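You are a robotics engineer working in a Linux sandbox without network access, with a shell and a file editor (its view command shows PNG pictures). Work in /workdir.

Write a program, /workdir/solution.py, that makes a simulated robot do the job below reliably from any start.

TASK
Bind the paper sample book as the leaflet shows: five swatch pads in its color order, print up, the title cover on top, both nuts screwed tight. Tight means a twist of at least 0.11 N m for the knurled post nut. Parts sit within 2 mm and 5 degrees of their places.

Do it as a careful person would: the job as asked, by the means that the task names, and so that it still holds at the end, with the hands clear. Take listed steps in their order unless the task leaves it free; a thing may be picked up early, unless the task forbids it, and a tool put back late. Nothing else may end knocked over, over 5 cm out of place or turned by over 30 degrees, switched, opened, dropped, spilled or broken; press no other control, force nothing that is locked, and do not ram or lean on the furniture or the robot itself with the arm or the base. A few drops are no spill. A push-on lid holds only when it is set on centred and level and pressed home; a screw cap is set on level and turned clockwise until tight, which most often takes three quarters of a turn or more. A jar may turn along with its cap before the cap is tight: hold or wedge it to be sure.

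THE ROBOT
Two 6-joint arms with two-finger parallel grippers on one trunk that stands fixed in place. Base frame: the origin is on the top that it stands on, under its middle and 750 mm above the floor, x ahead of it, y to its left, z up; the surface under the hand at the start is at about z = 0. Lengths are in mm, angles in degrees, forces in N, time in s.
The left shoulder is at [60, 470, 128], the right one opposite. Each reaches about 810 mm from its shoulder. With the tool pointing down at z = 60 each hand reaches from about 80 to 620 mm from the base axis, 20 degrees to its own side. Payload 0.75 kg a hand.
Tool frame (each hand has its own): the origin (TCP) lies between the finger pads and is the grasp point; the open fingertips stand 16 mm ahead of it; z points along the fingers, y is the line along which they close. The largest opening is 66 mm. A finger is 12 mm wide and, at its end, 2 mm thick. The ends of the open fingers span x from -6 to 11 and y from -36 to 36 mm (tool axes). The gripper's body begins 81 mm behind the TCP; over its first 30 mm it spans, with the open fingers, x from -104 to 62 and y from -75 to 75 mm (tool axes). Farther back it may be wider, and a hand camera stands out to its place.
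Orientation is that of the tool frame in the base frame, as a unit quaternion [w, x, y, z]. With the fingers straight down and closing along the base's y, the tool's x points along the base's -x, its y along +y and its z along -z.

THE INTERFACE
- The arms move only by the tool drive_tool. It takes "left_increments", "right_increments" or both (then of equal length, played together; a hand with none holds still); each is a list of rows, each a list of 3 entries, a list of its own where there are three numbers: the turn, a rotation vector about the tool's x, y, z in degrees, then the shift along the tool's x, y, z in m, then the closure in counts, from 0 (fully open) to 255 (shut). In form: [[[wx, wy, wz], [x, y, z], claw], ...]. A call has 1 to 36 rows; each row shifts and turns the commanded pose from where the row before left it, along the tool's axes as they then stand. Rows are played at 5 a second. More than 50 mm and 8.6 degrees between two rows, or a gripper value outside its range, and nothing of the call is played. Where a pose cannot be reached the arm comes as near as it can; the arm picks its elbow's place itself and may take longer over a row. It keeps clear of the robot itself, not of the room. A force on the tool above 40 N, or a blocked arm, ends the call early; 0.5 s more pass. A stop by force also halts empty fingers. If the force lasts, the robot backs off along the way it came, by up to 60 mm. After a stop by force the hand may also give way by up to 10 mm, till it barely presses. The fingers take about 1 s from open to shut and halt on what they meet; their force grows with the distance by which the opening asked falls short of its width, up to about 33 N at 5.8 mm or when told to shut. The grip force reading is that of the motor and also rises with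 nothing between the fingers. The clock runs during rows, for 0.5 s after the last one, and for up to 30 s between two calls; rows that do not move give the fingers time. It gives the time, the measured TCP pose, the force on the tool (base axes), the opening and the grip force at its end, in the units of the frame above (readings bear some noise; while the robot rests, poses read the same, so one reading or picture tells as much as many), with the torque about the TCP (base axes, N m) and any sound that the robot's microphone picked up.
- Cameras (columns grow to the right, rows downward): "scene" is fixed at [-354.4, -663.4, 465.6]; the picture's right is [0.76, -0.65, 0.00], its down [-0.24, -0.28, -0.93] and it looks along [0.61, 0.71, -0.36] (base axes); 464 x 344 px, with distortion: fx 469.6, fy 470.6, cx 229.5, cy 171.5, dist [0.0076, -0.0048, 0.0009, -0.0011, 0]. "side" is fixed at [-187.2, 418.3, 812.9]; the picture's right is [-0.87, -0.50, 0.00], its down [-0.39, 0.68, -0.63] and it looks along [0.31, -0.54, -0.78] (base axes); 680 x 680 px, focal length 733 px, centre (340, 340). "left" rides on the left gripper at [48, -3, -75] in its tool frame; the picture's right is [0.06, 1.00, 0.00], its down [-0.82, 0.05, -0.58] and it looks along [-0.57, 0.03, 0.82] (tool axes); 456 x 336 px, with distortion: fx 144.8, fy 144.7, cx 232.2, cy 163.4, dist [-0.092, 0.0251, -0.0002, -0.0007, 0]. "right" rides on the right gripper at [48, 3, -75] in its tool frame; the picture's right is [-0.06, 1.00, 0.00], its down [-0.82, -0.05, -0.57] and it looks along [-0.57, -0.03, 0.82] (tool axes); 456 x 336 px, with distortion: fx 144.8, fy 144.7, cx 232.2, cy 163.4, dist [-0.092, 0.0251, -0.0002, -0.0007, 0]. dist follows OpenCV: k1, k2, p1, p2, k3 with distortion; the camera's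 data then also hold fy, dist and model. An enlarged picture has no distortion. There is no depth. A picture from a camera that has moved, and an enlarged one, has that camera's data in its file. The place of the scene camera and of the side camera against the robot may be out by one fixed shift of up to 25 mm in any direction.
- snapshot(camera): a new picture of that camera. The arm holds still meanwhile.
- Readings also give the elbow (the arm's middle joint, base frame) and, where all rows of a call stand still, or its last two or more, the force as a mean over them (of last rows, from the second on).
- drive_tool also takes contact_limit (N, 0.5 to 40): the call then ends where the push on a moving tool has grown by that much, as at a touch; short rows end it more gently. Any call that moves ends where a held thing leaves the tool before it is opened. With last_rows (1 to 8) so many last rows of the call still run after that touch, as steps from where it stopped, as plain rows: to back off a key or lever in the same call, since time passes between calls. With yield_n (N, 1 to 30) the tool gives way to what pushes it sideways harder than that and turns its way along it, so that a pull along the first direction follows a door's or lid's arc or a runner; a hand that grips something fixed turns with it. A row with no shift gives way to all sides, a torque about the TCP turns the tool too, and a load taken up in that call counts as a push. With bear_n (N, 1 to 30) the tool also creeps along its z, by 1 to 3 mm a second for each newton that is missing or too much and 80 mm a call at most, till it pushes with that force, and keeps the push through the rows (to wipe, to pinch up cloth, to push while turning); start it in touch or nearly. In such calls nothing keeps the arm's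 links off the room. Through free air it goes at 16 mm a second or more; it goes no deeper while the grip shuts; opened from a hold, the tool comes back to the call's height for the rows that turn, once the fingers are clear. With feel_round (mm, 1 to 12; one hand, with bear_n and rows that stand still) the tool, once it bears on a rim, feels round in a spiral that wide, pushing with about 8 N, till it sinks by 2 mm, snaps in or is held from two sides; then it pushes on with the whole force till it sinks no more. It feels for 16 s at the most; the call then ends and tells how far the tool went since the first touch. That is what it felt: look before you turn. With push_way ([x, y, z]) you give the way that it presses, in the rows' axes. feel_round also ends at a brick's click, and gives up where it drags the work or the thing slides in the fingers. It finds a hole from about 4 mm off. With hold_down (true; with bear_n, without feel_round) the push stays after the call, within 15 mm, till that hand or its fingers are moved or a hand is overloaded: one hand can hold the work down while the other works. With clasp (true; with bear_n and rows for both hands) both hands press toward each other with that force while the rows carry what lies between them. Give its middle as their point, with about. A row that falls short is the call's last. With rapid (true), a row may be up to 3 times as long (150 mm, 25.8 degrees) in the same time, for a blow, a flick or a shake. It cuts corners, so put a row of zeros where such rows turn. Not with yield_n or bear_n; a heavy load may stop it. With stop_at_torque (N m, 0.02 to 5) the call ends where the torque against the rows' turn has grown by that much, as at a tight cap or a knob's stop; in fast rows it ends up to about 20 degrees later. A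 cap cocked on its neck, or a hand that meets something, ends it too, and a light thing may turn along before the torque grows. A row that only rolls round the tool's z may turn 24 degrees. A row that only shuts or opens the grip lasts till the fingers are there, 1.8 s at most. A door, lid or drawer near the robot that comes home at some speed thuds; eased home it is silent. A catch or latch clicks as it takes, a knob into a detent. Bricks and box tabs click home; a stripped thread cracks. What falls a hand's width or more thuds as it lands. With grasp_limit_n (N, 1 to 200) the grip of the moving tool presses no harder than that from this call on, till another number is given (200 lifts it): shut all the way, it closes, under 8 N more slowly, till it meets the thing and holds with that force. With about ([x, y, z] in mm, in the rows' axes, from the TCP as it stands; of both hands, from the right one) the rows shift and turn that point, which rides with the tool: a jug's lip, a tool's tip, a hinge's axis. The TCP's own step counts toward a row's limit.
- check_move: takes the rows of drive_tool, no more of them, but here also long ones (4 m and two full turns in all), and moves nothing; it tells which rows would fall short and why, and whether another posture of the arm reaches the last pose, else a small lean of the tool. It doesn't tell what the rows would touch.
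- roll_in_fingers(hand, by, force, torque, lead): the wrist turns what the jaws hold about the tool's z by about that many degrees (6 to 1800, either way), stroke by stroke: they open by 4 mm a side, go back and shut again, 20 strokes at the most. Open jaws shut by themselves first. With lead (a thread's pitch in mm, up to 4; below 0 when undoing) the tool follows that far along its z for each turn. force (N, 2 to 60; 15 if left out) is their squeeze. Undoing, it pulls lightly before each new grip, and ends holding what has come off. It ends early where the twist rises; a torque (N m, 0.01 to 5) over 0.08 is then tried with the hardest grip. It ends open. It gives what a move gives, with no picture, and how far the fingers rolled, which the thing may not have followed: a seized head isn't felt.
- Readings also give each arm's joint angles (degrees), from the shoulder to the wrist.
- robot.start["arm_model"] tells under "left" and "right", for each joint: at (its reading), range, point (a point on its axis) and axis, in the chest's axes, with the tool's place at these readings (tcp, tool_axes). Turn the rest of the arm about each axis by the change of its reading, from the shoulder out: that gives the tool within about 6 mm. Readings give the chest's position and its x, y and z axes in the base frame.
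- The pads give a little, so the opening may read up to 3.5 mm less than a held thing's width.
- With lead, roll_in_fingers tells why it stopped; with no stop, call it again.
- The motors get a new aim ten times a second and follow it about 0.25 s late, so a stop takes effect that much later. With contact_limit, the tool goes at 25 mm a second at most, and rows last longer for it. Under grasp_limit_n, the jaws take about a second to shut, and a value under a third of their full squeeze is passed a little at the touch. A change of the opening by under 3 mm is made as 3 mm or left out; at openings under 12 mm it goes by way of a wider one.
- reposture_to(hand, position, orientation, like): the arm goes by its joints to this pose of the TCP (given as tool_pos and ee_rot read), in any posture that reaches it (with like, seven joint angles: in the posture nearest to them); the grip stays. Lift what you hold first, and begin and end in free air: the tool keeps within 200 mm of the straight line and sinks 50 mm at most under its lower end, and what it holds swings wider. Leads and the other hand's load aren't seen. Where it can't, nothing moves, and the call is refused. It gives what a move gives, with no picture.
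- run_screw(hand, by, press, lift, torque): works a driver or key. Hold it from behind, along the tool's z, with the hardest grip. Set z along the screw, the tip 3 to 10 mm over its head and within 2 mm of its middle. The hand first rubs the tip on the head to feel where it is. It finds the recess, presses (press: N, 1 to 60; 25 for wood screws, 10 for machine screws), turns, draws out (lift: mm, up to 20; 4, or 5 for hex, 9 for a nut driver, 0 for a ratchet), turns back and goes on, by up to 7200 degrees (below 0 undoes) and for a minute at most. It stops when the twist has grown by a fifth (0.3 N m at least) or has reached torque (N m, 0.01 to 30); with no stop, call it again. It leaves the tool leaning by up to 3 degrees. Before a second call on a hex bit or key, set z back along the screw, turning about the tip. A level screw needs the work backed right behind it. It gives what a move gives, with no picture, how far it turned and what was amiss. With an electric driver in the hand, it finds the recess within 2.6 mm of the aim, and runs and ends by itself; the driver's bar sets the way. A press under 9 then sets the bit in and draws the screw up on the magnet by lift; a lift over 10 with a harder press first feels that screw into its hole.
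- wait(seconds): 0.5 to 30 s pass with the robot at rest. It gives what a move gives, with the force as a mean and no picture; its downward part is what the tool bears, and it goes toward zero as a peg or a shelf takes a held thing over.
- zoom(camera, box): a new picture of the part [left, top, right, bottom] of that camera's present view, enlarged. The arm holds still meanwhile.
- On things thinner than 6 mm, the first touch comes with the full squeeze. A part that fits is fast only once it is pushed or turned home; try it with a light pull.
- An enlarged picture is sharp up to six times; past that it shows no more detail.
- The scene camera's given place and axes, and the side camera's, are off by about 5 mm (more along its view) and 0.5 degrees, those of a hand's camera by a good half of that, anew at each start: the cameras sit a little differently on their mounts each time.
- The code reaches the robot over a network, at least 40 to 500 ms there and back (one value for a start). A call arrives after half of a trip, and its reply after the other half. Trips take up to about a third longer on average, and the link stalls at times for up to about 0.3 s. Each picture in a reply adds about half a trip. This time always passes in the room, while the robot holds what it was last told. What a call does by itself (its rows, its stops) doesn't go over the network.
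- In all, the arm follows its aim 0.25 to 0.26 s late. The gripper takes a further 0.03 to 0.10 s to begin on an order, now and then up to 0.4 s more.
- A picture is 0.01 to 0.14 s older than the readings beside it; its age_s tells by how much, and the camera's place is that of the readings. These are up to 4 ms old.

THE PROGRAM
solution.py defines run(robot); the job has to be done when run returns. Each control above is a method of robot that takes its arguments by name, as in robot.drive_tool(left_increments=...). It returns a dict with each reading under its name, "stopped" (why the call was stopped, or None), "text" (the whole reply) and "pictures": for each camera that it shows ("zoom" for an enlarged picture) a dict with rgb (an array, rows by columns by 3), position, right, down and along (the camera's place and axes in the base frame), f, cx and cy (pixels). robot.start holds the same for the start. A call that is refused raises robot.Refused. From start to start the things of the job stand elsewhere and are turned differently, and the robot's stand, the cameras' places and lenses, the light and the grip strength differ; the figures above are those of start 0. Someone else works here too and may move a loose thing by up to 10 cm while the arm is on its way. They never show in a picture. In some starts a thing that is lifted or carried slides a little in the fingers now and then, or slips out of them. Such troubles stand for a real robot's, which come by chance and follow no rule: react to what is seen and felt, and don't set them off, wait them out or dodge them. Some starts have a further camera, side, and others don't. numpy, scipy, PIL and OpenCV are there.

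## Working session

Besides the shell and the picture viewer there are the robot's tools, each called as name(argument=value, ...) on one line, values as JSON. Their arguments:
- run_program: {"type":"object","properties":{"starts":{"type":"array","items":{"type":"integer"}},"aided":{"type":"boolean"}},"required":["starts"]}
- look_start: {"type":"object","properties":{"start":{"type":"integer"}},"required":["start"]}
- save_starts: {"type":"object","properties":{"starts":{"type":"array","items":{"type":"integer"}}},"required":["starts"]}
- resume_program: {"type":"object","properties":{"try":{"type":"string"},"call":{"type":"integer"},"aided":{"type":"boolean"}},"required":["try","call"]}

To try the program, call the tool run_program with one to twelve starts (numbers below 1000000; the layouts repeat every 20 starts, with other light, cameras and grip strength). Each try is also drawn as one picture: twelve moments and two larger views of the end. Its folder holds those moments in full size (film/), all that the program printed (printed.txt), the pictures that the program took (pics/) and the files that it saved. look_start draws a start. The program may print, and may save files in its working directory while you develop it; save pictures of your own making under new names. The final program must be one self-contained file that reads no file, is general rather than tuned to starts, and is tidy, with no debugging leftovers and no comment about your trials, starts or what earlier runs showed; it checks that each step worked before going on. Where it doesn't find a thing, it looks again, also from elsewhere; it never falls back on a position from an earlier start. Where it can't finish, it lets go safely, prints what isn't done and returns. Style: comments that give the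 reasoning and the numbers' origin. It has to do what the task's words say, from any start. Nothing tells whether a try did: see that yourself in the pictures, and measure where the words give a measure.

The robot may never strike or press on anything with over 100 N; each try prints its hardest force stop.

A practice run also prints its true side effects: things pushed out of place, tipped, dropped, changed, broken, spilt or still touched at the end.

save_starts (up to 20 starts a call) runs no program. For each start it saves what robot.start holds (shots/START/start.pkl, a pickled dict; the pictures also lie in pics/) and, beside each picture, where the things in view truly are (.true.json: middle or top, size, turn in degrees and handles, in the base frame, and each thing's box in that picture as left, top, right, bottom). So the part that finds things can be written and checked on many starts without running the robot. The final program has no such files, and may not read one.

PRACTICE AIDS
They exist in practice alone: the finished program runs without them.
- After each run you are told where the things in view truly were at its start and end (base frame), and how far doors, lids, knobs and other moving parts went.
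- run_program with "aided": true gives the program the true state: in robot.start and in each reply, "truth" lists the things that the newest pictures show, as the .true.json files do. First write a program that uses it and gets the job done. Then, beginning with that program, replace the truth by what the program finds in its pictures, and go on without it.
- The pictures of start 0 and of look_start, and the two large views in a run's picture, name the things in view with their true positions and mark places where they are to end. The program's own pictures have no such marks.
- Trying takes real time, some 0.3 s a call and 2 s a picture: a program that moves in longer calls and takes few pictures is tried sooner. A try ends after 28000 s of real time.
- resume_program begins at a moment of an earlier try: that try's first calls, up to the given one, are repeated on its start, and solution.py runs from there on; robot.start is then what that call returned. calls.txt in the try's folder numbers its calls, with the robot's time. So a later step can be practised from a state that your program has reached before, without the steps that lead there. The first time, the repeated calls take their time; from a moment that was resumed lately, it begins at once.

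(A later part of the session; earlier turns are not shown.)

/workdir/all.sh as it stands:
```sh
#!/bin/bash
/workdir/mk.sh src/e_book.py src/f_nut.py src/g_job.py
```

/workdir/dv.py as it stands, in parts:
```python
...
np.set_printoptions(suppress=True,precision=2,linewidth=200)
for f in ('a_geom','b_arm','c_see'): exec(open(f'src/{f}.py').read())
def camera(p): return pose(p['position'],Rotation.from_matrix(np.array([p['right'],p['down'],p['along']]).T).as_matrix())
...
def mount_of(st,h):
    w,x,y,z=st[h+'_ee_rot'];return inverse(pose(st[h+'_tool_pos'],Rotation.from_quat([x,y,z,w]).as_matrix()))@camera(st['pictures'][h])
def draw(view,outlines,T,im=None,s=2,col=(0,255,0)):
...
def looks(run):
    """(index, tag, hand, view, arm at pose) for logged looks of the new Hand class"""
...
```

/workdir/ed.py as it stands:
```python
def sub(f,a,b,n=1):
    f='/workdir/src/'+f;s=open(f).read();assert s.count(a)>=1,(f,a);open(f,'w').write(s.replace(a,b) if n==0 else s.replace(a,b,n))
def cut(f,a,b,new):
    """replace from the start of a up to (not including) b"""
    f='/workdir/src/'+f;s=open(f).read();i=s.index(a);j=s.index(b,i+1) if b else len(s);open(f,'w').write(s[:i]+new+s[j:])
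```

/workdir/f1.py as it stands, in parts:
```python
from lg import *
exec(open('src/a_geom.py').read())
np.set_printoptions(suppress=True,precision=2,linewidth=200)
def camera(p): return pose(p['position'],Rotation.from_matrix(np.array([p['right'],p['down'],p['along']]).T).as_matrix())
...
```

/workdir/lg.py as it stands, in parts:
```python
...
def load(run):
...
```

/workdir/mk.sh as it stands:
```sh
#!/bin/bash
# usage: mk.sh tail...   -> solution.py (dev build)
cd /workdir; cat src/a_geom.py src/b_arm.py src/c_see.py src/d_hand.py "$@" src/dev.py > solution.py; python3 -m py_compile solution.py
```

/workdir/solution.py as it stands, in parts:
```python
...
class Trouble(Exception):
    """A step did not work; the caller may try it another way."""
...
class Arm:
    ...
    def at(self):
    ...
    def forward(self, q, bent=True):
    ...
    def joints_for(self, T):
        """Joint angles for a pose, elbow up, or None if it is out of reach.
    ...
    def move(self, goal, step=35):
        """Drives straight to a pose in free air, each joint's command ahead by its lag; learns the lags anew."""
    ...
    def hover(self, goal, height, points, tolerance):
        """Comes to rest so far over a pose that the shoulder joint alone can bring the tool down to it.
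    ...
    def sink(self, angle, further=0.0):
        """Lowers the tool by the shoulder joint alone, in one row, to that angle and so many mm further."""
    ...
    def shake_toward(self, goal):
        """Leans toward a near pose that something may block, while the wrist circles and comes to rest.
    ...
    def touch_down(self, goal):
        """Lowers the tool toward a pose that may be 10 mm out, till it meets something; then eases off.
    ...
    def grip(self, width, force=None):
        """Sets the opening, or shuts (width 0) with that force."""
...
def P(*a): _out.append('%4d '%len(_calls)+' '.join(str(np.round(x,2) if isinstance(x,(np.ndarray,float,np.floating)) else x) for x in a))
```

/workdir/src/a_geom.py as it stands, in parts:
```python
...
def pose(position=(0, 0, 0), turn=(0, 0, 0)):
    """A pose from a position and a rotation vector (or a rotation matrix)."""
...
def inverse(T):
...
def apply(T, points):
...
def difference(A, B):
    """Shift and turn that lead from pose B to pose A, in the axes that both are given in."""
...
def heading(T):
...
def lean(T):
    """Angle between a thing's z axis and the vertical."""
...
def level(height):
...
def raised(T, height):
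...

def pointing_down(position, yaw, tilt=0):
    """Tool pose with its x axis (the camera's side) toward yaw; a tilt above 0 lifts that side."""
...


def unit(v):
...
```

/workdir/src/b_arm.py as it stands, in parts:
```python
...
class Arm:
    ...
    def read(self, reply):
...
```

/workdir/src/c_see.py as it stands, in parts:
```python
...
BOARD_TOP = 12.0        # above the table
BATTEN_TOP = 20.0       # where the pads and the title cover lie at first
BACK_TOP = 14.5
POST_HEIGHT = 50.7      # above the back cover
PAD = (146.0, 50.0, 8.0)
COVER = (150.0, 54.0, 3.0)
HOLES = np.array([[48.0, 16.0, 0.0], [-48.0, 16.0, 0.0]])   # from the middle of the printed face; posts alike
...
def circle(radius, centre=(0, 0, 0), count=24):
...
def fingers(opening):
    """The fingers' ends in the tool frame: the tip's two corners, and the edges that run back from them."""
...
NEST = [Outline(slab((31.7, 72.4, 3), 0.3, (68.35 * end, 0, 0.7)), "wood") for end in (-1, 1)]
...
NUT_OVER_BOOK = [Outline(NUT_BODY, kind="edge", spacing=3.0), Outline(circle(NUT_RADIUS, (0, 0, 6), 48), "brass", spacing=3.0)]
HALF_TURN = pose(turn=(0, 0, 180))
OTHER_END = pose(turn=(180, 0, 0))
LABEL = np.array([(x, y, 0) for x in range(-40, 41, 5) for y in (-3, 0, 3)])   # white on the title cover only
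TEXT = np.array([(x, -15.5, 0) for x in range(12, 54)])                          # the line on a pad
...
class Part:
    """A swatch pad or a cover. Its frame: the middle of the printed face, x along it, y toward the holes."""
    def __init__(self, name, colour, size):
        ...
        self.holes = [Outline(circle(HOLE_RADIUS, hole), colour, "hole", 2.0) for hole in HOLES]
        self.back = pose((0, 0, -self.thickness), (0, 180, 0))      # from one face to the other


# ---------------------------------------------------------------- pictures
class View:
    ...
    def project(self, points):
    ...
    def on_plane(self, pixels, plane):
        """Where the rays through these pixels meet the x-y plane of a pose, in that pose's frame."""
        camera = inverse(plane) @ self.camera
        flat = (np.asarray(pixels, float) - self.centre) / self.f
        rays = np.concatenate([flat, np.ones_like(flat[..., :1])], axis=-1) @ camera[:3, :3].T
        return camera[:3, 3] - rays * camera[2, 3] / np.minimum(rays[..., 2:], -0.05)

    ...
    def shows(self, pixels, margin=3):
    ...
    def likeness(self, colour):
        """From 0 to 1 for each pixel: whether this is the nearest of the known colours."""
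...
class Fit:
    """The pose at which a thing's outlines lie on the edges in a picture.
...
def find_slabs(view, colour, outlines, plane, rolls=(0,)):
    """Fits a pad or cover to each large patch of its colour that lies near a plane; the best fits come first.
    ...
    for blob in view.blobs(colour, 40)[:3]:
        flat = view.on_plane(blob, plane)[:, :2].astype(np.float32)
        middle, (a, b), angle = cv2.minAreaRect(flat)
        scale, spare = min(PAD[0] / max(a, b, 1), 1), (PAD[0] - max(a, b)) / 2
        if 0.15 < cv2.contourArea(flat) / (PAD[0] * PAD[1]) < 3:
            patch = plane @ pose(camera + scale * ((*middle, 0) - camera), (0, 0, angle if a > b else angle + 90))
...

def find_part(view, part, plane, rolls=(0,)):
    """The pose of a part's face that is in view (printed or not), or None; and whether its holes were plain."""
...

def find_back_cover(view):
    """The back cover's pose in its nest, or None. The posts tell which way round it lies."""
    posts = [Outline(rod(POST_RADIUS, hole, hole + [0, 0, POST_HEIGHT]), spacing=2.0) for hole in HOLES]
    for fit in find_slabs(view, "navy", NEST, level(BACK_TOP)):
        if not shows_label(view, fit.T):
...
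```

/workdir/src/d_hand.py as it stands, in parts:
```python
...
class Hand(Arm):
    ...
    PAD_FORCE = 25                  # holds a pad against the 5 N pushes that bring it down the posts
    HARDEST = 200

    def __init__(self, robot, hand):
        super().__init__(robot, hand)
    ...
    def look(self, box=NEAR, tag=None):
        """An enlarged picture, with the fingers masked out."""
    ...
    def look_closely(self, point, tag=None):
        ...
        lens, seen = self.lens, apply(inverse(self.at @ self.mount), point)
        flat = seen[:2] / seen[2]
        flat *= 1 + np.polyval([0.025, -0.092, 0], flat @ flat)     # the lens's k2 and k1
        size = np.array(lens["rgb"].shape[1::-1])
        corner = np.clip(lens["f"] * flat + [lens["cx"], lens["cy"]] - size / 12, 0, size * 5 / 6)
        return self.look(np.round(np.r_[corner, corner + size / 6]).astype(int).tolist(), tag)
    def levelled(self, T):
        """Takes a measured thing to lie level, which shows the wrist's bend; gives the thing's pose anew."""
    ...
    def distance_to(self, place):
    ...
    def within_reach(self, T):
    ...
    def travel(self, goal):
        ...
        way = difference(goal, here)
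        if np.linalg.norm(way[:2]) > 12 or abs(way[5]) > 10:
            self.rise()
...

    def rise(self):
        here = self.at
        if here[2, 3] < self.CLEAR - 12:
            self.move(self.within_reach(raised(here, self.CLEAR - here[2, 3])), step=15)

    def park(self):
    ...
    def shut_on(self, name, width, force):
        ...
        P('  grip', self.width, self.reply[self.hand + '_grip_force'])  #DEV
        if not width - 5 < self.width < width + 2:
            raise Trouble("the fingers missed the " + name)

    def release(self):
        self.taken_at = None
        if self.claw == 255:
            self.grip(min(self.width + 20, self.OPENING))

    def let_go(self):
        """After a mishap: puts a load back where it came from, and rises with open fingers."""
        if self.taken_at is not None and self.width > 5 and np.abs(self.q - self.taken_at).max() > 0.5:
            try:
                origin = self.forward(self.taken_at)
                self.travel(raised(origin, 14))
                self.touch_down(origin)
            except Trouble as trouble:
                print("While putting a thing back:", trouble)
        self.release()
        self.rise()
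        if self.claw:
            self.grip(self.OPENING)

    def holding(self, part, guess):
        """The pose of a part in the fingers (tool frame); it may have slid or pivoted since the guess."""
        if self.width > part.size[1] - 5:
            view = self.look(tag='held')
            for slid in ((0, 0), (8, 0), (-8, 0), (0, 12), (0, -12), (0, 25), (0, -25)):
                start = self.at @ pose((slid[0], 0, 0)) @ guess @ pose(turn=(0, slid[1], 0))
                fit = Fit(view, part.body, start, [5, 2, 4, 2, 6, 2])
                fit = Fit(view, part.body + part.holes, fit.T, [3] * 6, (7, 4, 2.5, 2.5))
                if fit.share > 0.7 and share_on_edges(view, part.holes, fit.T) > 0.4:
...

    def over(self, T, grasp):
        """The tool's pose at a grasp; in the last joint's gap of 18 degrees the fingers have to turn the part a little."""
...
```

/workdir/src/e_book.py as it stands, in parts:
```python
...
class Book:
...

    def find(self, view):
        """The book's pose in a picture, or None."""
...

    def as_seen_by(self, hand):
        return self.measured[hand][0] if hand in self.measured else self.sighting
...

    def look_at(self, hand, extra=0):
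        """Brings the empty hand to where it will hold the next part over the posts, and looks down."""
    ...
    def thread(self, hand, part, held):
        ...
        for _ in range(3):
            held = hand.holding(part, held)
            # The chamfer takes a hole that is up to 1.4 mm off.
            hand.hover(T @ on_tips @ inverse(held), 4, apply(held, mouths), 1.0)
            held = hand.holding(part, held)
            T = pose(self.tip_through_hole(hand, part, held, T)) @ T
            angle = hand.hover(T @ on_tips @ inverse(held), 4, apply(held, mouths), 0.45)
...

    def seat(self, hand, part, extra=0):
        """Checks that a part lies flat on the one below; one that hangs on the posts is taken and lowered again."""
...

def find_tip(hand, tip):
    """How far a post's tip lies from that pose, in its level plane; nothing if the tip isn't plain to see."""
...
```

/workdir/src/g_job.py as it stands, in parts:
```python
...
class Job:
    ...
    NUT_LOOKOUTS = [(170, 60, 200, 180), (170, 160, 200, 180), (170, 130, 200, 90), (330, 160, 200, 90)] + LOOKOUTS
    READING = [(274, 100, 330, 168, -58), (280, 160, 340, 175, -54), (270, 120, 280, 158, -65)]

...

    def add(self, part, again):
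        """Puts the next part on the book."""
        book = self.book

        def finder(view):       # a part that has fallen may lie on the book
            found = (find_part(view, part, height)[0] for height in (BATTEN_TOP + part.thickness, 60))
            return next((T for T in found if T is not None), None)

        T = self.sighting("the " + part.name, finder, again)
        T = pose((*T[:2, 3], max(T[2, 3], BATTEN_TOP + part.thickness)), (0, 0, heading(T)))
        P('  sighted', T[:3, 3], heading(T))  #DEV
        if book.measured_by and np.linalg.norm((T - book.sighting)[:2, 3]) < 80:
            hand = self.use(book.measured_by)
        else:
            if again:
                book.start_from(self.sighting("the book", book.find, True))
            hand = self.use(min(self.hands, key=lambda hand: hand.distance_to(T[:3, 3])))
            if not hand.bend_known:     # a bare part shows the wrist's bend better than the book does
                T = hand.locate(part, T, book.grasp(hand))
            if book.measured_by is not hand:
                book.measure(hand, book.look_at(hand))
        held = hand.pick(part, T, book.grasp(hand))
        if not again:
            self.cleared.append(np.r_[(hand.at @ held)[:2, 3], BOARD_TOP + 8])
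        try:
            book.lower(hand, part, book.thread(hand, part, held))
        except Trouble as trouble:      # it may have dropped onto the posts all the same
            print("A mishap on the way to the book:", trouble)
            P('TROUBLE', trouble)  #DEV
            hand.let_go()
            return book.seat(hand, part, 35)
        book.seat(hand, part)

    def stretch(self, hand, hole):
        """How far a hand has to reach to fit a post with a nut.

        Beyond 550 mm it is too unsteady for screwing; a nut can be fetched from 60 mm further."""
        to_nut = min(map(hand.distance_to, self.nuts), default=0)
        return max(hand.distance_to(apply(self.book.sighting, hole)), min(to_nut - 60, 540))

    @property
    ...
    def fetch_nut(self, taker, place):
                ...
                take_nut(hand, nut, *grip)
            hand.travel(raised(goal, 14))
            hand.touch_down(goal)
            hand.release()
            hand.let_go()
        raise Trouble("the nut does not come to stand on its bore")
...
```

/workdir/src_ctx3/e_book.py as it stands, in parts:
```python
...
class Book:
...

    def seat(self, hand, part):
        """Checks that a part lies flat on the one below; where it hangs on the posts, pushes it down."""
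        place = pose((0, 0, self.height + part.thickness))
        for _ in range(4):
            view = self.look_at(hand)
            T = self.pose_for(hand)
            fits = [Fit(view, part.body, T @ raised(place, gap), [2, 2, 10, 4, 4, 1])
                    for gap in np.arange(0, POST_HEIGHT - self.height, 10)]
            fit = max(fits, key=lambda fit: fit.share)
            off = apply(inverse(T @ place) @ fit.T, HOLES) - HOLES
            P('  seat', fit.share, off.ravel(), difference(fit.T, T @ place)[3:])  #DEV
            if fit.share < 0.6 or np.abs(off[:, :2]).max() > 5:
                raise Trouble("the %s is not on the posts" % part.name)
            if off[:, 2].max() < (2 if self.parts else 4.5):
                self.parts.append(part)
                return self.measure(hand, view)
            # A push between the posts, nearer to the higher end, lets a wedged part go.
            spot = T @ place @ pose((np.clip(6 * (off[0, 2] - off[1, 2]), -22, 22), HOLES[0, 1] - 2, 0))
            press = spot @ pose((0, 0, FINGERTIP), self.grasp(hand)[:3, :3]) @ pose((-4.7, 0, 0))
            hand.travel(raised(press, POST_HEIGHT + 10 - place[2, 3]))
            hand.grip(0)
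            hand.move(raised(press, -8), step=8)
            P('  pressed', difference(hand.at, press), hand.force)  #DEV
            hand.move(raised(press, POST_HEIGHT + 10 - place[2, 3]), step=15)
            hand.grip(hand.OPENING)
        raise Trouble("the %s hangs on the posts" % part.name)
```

```bash
cd /workdir && python3 - <<'E'
from ed import *
sub('a_geom.py','''def pointing_down(''','''def backed(tool, way):
    return tool @ level(-way)


def flat(T, height):
    """A pose laid level at that height."""
    return pose((*T[:2, 3], height), (0, 0, heading(T)))


def pointing_down(''')
sub('c_see.py','''        flat = view.on_plane(blob, plane)[:, :2].astype(np.float32)
        middle, (a, b), angle = cv2.minAreaRect(flat)''','''        rim = view.on_plane(blob, plane)[:, :2].astype(np.float32)
        middle, (a, b), angle = cv2.minAreaRect(rim)''')
sub('c_see.py','cv2.contourArea(flat) /','cv2.contourArea(rim) /')
sub('c_see.py','''        flat = (np.asarray(pixels, float) - self.centre) / self.f
        rays = np.concatenate([flat, np.ones_like(flat[..., :1])], axis=-1)''','''        slopes = (np.asarray(pixels, float) - self.centre) / self.f
        rays = np.concatenate([slopes, np.ones_like(slopes[..., :1])], axis=-1)''')
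cut('c_see.py','def find_part(','def find_back_cover','''def find_part(view, part, plane):
    """The pose of a part's face that is in view (printed or not), or None; and whether its holes' side is plain."""
    fits = [fit for fit in find_slabs(view, part.colour, part.body, plane, ROLLS) if fit.share > 0.65]
    for fit in sorted(fits, key=lambda fit: part.colour == "navy" and not shows_label(view, fit.T)):
        face = fit.T if apply(inverse(fit.T), view.camera[:3, 3])[2] > -part.thickness / 2 else fit.T @ part.back
        sides = [face, face @ HALF_TURN]
        signs = [darkness_of_holes(view, T) + 3 * darkness_of_text(view, T) * (part.size == PAD) for T in sides]
        return sides[np.argmax(signs)], np.ptp(signs) > 0.15
    return None, False


def darkness_of_holes(view, T):
    """By how much the places of the holes are darker than the paper round them (log)."""
    spots = apply(T, [np.vstack([circle(1.0, hole, 8), circle(6.0, hole, 8)]) for hole in HOLES])
    pixels = view.project(spots)
    light = np.log(view.pick(view.rgb, pixels).sum(axis=2) + 24)
    dark = np.median(light[:, 8:], axis=1) - light[:, :8].mean(axis=1)
    return np.sum(dark * view.shows(pixels).all(axis=1))


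def darkness_of_text(view, T):
    """The same for a pad's line of text, against the darker of its two sides: 0.09 or more, and 0 on the back."""
    pixels = view.project(apply(T, TEXT + np.array([-5, -1, 0, 1, 5])[:, None, None] * [0, 1, 0]))
    light, seen = np.log(view.pick(view.rgb, pixels).sum(axis=2) + 24), view.shows(pixels).all(axis=0)
    return (np.minimum(light[0], light[4]) - light[1:4].mean(axis=0)) @ seen / max(seen.sum(), 10)


def shows_label(view, T):
    return view.pick(view.likeness("navy"), view.project(apply(T, LABEL))).mean() < 0.6


def shows_print(view, part, T):
    return darkness_of_text(view, T) > 0.035 if part.size == PAD else shows_label(view, T)


''')
sub('c_see.py','''def find_back_cover(view):
    """The back cover's pose in its nest, or None. The posts tell which way round it lies."""''','''def find_back_cover(view, outlines=NEST):
    """The back cover's pose, by the nest's outlines or its own; or None. The posts tell which way round it lies."""''')
sub('c_see.py','find_slabs(view, "navy", NEST, level','find_slabs(view, "navy", outlines, level')
sub('c_see.py','''HALF_TURN = pose''','''ROLLS = (0, 25, -25, 50, -50, 75, -75)      # a fallen part may lean on something; a fit finds it from 13 degrees off
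HALF_TURN = pose''')
sub('c_see.py','''# from one face to the other
''','''# from one face to the other
        self.home = None                                            # where it lay at first
''')
sub('d_hand.py','''        flat = seen[:2] / seen[2]
        flat *= 1 + np.polyval([0.025, -0.092, 0], flat @ flat)     # the lens's k2 and k1''','''        slope = seen[:2] / seen[2]
        slope *= 1 + np.polyval([0.025, -0.092, 0], slope @ slope)      # the lens's k2 and k1''')
sub('d_hand.py','lens["f"] * flat','lens["f"] * slope')
sub('d_hand.py','or abs(way[5]) > 10:','or np.linalg.norm(way[3:]) > 10:')
sub('d_hand.py','''    def rise(self):
        here = self.at
        if here[2, 3] < self.CLEAR - 12:
            self.move(self.within_reach(raised(here, self.CLEAR - here[2, 3])), step=15)
''','''    def rise(self, height=CLEAR):
        here = self.at
        if here[2, 3] < height - 12:
            self.move(self.within_reach(raised(here, height - here[2, 3])), step=15)
''')
cut('d_hand.py','    def release(self):','    def holding(self','''    def release(self):
        self.taken_at = None
        if self.claw == 255:
            self.grip(min(self.width + 20, self.OPENING))

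    def let_go(self):
        """Puts a load back where it came from, and rises with open fingers."""
        if self.taken_at is not None and np.abs(self.q - self.taken_at).max() > 0.5:
            self.grip(0)        # if the load has slipped out, the fingers now shut
            try:
                if self.width > 1:
                    self.set_down(self.forward(self.taken_at))
            except Trouble as trouble:
                print("While putting a thing back:", trouble)
        self.release()
        if abs(self.at[2, 1]) > 0.3:        # one finger lies under the thing
            self.move(self.within_reach(backed(self.at, 30)), step=15)
        self.rise()
        if self.claw:
            self.grip(self.OPENING)

    def set_down(self, goal):
        self.travel(raised(goal, 14))
        self.touch_down(goal)
        self.release()

''')
cut('d_hand.py','    def over(self, T, grasp):',None,'''    def first_reached(self, poses):
        return next(filter(self.gets_to, poses), poses[0])

    def locate(self, part, T, grasps, steepest=40):
        """Finds a part near pose T, from 52 mm before one of these grasps (poses in the frame of its face).

        Returns the pose of the face in view, and whether that is the printed one."""
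        for _ in range(6):
            righting = max(lean(T) - steepest, 0) * unit(np.cross(T[:3, 2], (0, 0, 1)) + 1e-9)
            facing = pose(T[:3, 3], righting) @ pose(turn=T[:3, :3])
            self.travel(self.within_reach(backed(self.first_reached(facing @ grasps), 52)))
            view = self.look(tag='part')
            found, plain = find_part(view, part, facing)
            if found is None:
                break
            if plain:
                found = Fit(view, part.body + part.holes, found, [3] * 6, (4, 2.5, 2.5)).T
            printed = shows_print(view, part, found)
            found = self.levelled(found)
            change, T = difference(found, T), found
            P('  part', change, plain, printed, lean(T))  #DEV
            if plain and np.linalg.norm(change[:3]) < 16 and np.linalg.norm(change[3:]) < 12:
                return T, printed
        raise Trouble("the %s is not where it was seen" % part.name)

    def pick(self, part, T, grasp):
        """Finds a part that lies flat near pose T, and grips it. Returns its pose in the fingers."""
        # In the last joint's gap of 18 degrees the fingers have to turn the part a little.
        grasps = [pose(turn=(0, 0, turn)) @ grasp for turn in (0, 10, -10)]
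        for _ in range(3):
            T, printed = self.locate(part, T, grasps)
            if not printed or lean(T) > self.ASKEW:
                break
            angle = self.hover(self.first_reached(T @ grasps), 14, HOLES * [1, 0, 0], 1.5)
            fit = Fit(self.look(tag='still'), part.body, T, [4, 4, 4, 2, 2, 3])     # someone may have moved it
            P('  still', fit.share, difference(fit.T, T))  #DEV
            if fit.share > 0.65 and np.linalg.norm(difference(fit.T, T)[:2]) < 5:
                self.sink(angle, T[2, 3] - fit.T[2, 3])
                self.shut_on(part.name, part.size[1], self.PAD_FORCE)
                return inverse(grasp)
        raise Trouble("the %s does not lie as it did" % part.name)

    def seize(self, part, T, grasps, width):
        """Grips a part in any pose, coming along the tool's axis. Returns its pose in the fingers."""
        goal = self.first_reached(T @ grasps)
        self.travel(backed(goal, 36))
        fit = Fit(self.look(tag='seize'), part.body, T, [8, 8, 8, 4, 4, 4])     # the arm's errors change with its posture
        P('  seize', fit.share, difference(fit.T, T))  #DEV
        if fit.share < 0.6:
            raise Trouble("the %s does not lie as it did" % part.name)
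        goal = fit.T @ inverse(T) @ goal
        self.grip(min(width + 14, self.OPENING))
        for way in (18, 9, 0):
            self.move(backed(goal, way), step=10)
            P('    in', apply(inverse(goal), self.at[:3, 3]), self.force)  #DEV
        held = inverse(self.at) @ fit.T
        self.shut_on(part.name, width, self.PAD_FORCE)
        return held
''')
sub('d_hand.py','''    HARDEST = 200
''','''    HARDEST = 200
    ASKEW = 9                       # a part that leans more is not flat, and not far down the posts either
''')
sub('d_hand.py','if not width - 5 < self.width < width + 2:','if not max(width - 5, 1) < self.width < width + 4:')

cut('e_book.py','    def find(self, view):','    def as_seen_by','''    def find(self, view, bare=NEST):
        """The book's pose in a picture, or None; bare: the outlines to go by while nothing lies on it."""
        if not self.parts:
            return find_back_cover(view, bare)
        top = self.parts[-1]
        for fit in find_slabs(view, top.colour, top.body, level(BACK_TOP + self.height)):
            T = fit.T @ level(-self.height)
            return max((T, T @ HALF_TURN), key=lambda T: T[:3, 0] @ self.sighting[:3, 0])
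        return None

    def start_from(self, sighting):
        self.sighting, self.measured, self.measured_by = flat(sighting, BACK_TOP), {}, None

''')
sub('e_book.py','''    def look_at(self, hand, extra=0):''','''    def grasps(self, hand, along=0):
        """The same either way round, and so far along the part."""
        return [pose((along, 0, 0), (0, 0, turn)) @ self.grasp(hand) for turn in (0, 180)]

    def is_under(self, T):
        return np.all(np.abs(apply(inverse(self.sighting), T[:3, 3])[:2]) < np.add(COVER[:2], 15))

    def has_on_posts(self, hand, part, T):
        mouths = apply(inverse(self.as_seen_by(hand)) @ T, HOLES - [0, 0, part.thickness])
        return lean(T) < hand.ASKEW and np.abs(mouths - HOLES)[:, :2].max() < 6 and mouths[:, 2].max() < POST_HEIGHT - 3

    def look_at(self, hand, extra=0):''')
sub('e_book.py','''                held = hand.holding(part, held)
        hand.release()
''','''                held = hand.holding(part, held)
                if abs(held[1, 2]) > 0.17:      # it has begun to roll out of the fingers
                    break
        hand.release()
''')
cut('e_book.py','    def seat(self, hand, part','def find_tip','''    def seat(self, hand, part):
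        """Checks that a part lies flat on the one below; one that hangs on the posts is taken and lowered again."""
        place = level(self.height + part.thickness)
        for _ in range(5):
            view = self.look_at(hand)
            T = self.pose_for(hand)
            fits = [Fit(view, part.body, T @ raised(place, gap), [2, 2, 10, 4, 4, 1])
                    for gap in np.arange(0, POST_HEIGHT - self.height, 10)]
            fit = max(fits, key=lambda fit: fit.share)
            off = apply(inverse(T @ place) @ fit.T, HOLES) - HOLES
            P('  seat', fit.share, off.ravel(), difference(fit.T, T @ place)[3:])  #DEV
            # The first pad's edge blurs with the back cover's.
            if fit.share > 0.75 and np.abs(off).max() < 5 and off[:, 2].max() < (2 if self.parts else 4.5):
                self.parts.append(part)
                self.measured_by = None
                return self.measure(hand, view)
            T, _ = hand.locate(part, flat(fit.T, T[2, 3] + POST_HEIGHT), self.grasps(hand))
            if not self.has_on_posts(hand, part, T):
                raise Trouble("the %s is not on the posts" % part.name)
            hand.sink(hand.hover(T @ raised(self.grasp(hand), 2), 14, HOLES * [1, 0, 0], 1.5))
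            held = inverse(hand.at) @ T
            hand.shut_on(part.name, part.size[1], hand.PAD_FORCE)
            hand.taken_at = None
            self.lower(hand, part, hand.holding(part, held))
        raise Trouble("the %s hangs on the posts" % part.name)

    def back_into_nest(self, hand):
        """A mishap can push the book onto its nest's rim, where it would spin under the nuts; it is slid back."""
        for _ in range(4):
            nest, T = self.pose_for(hand), self.find(self.look_at(hand, 35), Part("back cover", "navy", COVER).body)
            if T is None:
                raise Trouble("the book is not where it was seen")
            off = apply(T, HOLES) - apply(nest, HOLES)
            P('  nest', off.ravel(), lean(T))  #DEV
            if np.abs(off[:, :2]).max() < 5:
                return
            self.measured_by = None
            held = hand.seize(self.parts[-1] if self.parts else Part("back cover", "navy", COVER), T @ level(self.height),
                              [raised(grasp, min(16 - self.height, 5 * (not self.parts))) for grasp in self.grasps(hand)], 52)
            hand.taken_at = None
            for height in (4, 1, -3):
                hand.shake_toward(raised(nest @ level(self.height) @ inverse(held), height))
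            hand.let_go()
        raise Trouble("the book does not go back into its nest")


''')
cut('g_job.py','    def add(self, part, again):','    def stretch(','''    def add(self, part, again):
        """Puts the next part on the book; after a mishap it may lie anywhere, and any way up."""
        book = self.book
        height = BATTEN_TOP + part.thickness
        T = self.sighting("the " + part.name, lambda view: find_part(view, part, level(height))[0], again)
        T = flat(T, BACK_TOP + POST_HEIGHT if again else height)
        P('  sighted', T[:3, 3], heading(T))  #DEV
        place = (T if part.home is None else part.home)[:3, 3]
        hand = self.use(min(self.hands, key=lambda hand: hand.distance_to(place)))
        T, printed = hand.locate(part, T, book.grasps(hand))
        if part.home is None:
            part.home = flat(T, T[2, 3])
            self.cleared.append(np.r_[T[:2, 3], BOARD_TOP + 8])
        if not (printed and book.has_on_posts(hand, part, T)):
            if not printed or lean(T) > hand.ASKEW or book.is_under(T):
                self.lay_back(hand, part, T, printed)
                T = part.home
            if again and hand in book.measured:
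                book.back_into_nest(hand)
            if again or book.measured_by is not hand:
                book.measure(hand, book.look_at(hand))
            book.lower(hand, part, book.thread(hand, part, hand.pick(part, T, book.grasp(hand))))
        book.seat(hand, part)

    def lay_back(self, hand, part, T, printed):
        """Brings a fallen part back to where it lay at first, print up. T is the pose of the face in view."""
        width, rest = part.size[1], np.eye(4)
        if lean(T) > 38:
            # No finger gets under its lower edge. It is taken by the upper one, and left to sink flat from 50 degrees.
            T = T if printed else T @ part.back
            up = np.sign(T[2, 1])
            edge = pose((0, up * (width / 2 - 6), -part.thickness / 2), (90 * up, 0, 0))
            held = hand.seize(part, T, [edge @ pose(turn=(0, 0, turn)) @ pose(turn=(0, tilt, 0)) @ pose((-4, 0, -10))
                                        for tilt in (0, -25, 25) for turn in (0, 180)], part.thickness)
            rest = pose((0, -16 * up, -part.thickness), (50 * up, 0, 0)) @ pose((0, up * width / 2, part.thickness))
        elif printed:
            held = hand.seize(part, T, self.book.grasps(hand, self.clear_of_posts(T)), width)
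        else:
            held = self.turn_over(hand, part, T)
        hand.rise(hand.CLEAR + width)
        hand.set_down(hand.first_reached([home @ rest @ inverse(held) for home in (part.home, part.home @ HALF_TURN)]))
        hand.let_go()

    def clear_of_posts(self, T):
        """Where to grip along a fallen part: off its middle, which leaves room for a second hand."""
        posts = apply(inverse(T) @ self.book.sighting, HOLES)[:, 0]
        return max((16, -16), key=lambda along: np.abs(posts - along).min())

    def turn_over(self, taker, part, T):
        """The other hand takes a part by its back, and holds it out with the print toward the taker.

        Returns the part's pose in the taker's fingers."""
        giver = self.use(next(hand for hand in self.hands if hand is not taker))
        T, _ = giver.locate(part, raised(T, 30), self.book.grasps(giver))
        along = self.clear_of_posts(T)
        held = giver.seize(part, T, self.book.grasps(giver, along), part.size[1]) @ part.back
        shown = pose(self.HAND_OVER, (-90 * taker.side, 0, 0))
        giver.rise(self.HAND_OVER[2])
        giver.move(shown @ inverse(held))
        try:
            T, _ = taker.locate(part, shown, self.book.grasps(taker, along), steepest=120)
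            held = taker.seize(part, T, self.book.grasps(taker, along), part.size[1])
        except Trouble:
            taker.let_go()
            taker.park()
            raise
        taker.taken_at = taker.joints_for(taker.first_reached([part.home @ inverse(held), part.home @ HALF_TURN @ inverse(held)]))
        giver.let_go()
        self.use(taker)
        return held

''')
sub('g_job.py','''    READING = [''','''    HAND_OVER = (220, 0, 210)       # high enough for a gripper's body to swing over the posts
    READING = [''')
sub('g_job.py','''            hand.travel(raised(goal, 14))
            hand.touch_down(goal)
            hand.release()
            hand.let_go()''','''            hand.set_down(goal)
            hand.let_go()''')
E
./all.sh; python3 -m pyflakes solution.py 2>&1 | head; sed -n 55,64p runs/025_start301/calls.txt | cut -c1-100; python3 - <<'E'
import sys;sys.path.insert(0,'/workdir')
from lg import *
for run,i in (('215',151),('300',338),('301',61),('301',150),('304',138),('307',200),('310',257),('213',187),('213',237)):
    D=load('025_start'+run);print(run,i,sum(c[0]!='note' for c in D['calls'][:i]))
E
```

```text
python3.13: No module named pyflakes
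55 78.4 s wait
56 78.4 s zoom
57 81.6 s drive_tool
58 82.6 s wait
59 82.7 s zoom
60 90.5 s drive_tool
61 91.8 s drive_tool
62 92.9 s wait
63 93.0 s zoom
64 94.7 s drive_tool
215 151 118
300 338 262
301 61 47
301 150 116
304 138 111
307 200 158
310 257 204
213 187 148
213 237 191
```

```bash
cd /workdir && python3 - <<'E'
from ed import *
sub('g_job.py','''        giver.let_go()
''','''        giver.release()
        giver.let_go()
''')
sub('d_hand.py','backed(self.at, 30)','backed(self.at, 40)')
sub('e_book.py','''            for height in (4, 1, -3):
                hand.shake_toward(raised(nest @ level(self.height) @ inverse(held), height))
''','''            goal = nest @ level(self.height) @ inverse(held)
            hand.move(raised(goal, 4), step=8)
            for height in (0, -4):
                hand.shake_toward(raised(goal, height))
''')
E
cat > mkres.py <<'E'
# mkres.py RUN logindex nparts -> src/xr.py  (resume harness)
from dv import *
import sys,base64
run,idx,n=sys.argv[1],int(sys.argv[2]),int(sys.argv[3])
for f in('d_hand','e_book'): exec(open(f'src/{f}.py').read())
D=load(run);L=looks(run);st=dict(D['start'])
st['pictures']={h:{**st['pictures'][h],'rgb':np.zeros((336,456,0))} for h in('left','right')}
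truth={t['name']:t for t in st.pop('truth')}
S=dict(start=st,hands={},n=n,measured={})
for i,o in L.items():
    if i<idx:
        S['hands'][o['hand']]=(o['mount'],o['bend'])
        if o['tag']=='stack' and i+3 in L or i+2 in L and L[i+2]['tag']=='post' and o['tag']=='stack':
            for k in range(n,-1,-1):
                b=Book();b.sighting=pose((*truth['back cover']['centre'][:2],BACK_TOP),(0,0,-87));b.parts=[Part(c,c,PAD) for c in['purple','green','yellow','orange','red']][:k]+[Part('t','navy',COVER)]*(k==6)
                T=b.find(o['v'])
                if T is not None and abs(T[2,3]-BACK_TOP)<8 and lean(T)<3: S['measured'][o['hand']]=(T,o['bend']);break
S['book']=pose((*truth['back cover']['centre'][:2],BACK_TOP),(0,0,-87))
S['homes']={k.split()[0]:pose((*t['centre'][:2],t['centre'][2]+4),(0,0,t['yaw'])) for k,t in truth.items() if 'centre' in t}
S['homes']['navy']=S['homes']['title']
open('src/xr.py','w').write('''
import pickle,base64
_S=pickle.loads(base64.b64decode(%r))
def resumed(robot):
    now=robot.start;robot.start=_S['start'];job=Job(robot)
    for h in job.hands:
        h.read(now);h.aim=h.q.copy();h.mount,h.bend=_S['hands'][h.hand];h.mount_known=True;h.bend_known=bool(np.abs(h.bend).max())
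        h.claw=0 if h.width>64 else 255 if now[h.hand+'_grip_force']>10 else round(255*(1-h.width/66))
    job.hand=min(job.hands,key=lambda h:abs(h.at[1,3]))
    job.leaflet=pose((480,-40,42),(0,0,-88))@pose(turn=(63,0,0))
    parts=[Part(c+' pad',c,PAD) for c in['purple','green','yellow','orange','red']]+[Part('title cover','navy',COVER)]
    job.book.start_from(_S['book']);job.book.parts=parts[:_S['n']]
    for p in parts[:_S['n']+1]: p.home=_S['homes'][p.colour];job.cleared.append(np.r_[p.home[:2,3],20])
    job.book.measured={h:_S['measured'][h.hand] for h in job.hands if h.hand in _S['measured']}
    return job,parts
'''%base64.b64encode(pickle.dumps(S)))
print('call',sum(c[0]!='note' for c in D['calls'][:idx]),{h:v[0][:3,3] for h,v in S['measured'].items()})
E
cat > src/x11.py <<'E'
def run(robot):
    job,parts=resumed(robot);job.ATTEMPTS=3
    job.hand.let_go()
    try: job.insist(lambda again: job.add(parts[_S['n']],True))
    except Trouble as t: print(t)
E
python3 mkres.py 025_start301 61 0 && ./mk.sh src/e_book.py src/f_nut.py src/g_job.py src/xr.py src/x11.py
```

```text
call 47 {'left': array([276.18,  11.04,  15.66])}
```

resume_program(try="025_start301", call=47, aided=true)

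```text
start 301: the program ran to its end; ended at 261 s after 111 calls; force stops 0; side effects: none; picture: runs/026_start301/film.png
truly, at the start (base frame, mm): purple swatch pad middle [372.0, 240.0, 24.0], turned -87.0 degrees; green swatch pad middle [202.0, 231.0, 24.0], turned -87.0 degrees; yellow swatch pad middle [228.0, -219.0, 24.0], turned -87.0 degrees; orange swatch pad middle [398.0, -209.0, 24.0], turned 93.0 degrees; red swatch pad middle [287.0, 236.0, 24.0], turned 93.0 degrees; title cover middle [385.0, 16.0, 21.0], turned -87.0 degrees; knurled post nut middle [138.0, 66.0, 7.0], turned 7.0 degrees; knurled post nut middle [187.0, 7.0, 19.0], turned 41.0 degrees; back cover middle [275.0, 10.0, 38.0], turned -87.0 degrees; sample book board middle [300.0, 11.0, 10.0], turned -87.0 degrees; white swatch pad middle [313.0, -214.0, 24.0], turned -87.0 degrees; leaflet middle [606.0, 36.0, 133.0], turned -79.0 degrees; tied bouquet middle [563.0, 672.0, 221.0], turned -90.0 degrees
truly, at the end (base frame, mm): purple swatch pad middle [276.0, 8.0, 19.0], turned -86.0 degrees; green swatch pad middle [202.0, 231.0, 24.0], turned -87.0 degrees; yellow swatch pad middle [228.0, -219.0, 24.0], turned -87.0 degrees; orange swatch pad middle [398.0, -209.0, 24.0], turned 93.0 degrees; red swatch pad middle [287.0, 236.0, 24.0], turned 93.0 degrees; title cover middle [385.0, 16.0, 21.0], turned -87.0 degrees; knurled post nut middle [138.0, 66.0, 7.0], turned 7.0 degrees; knurled post nut middle [187.0, 7.0, 19.0], turned 41.0 degrees; back cover middle [276.0, 9.0, 38.0], turned -87.0 degrees; sample book board middle [300.0, 11.0, 10.0], turned -87.0 degrees; white swatch pad middle [313.0, -214.0, 24.0], turned -87.0 degrees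; leaflet middle [606.0, 36.0, 133.0], turned -79.0 degrees
```

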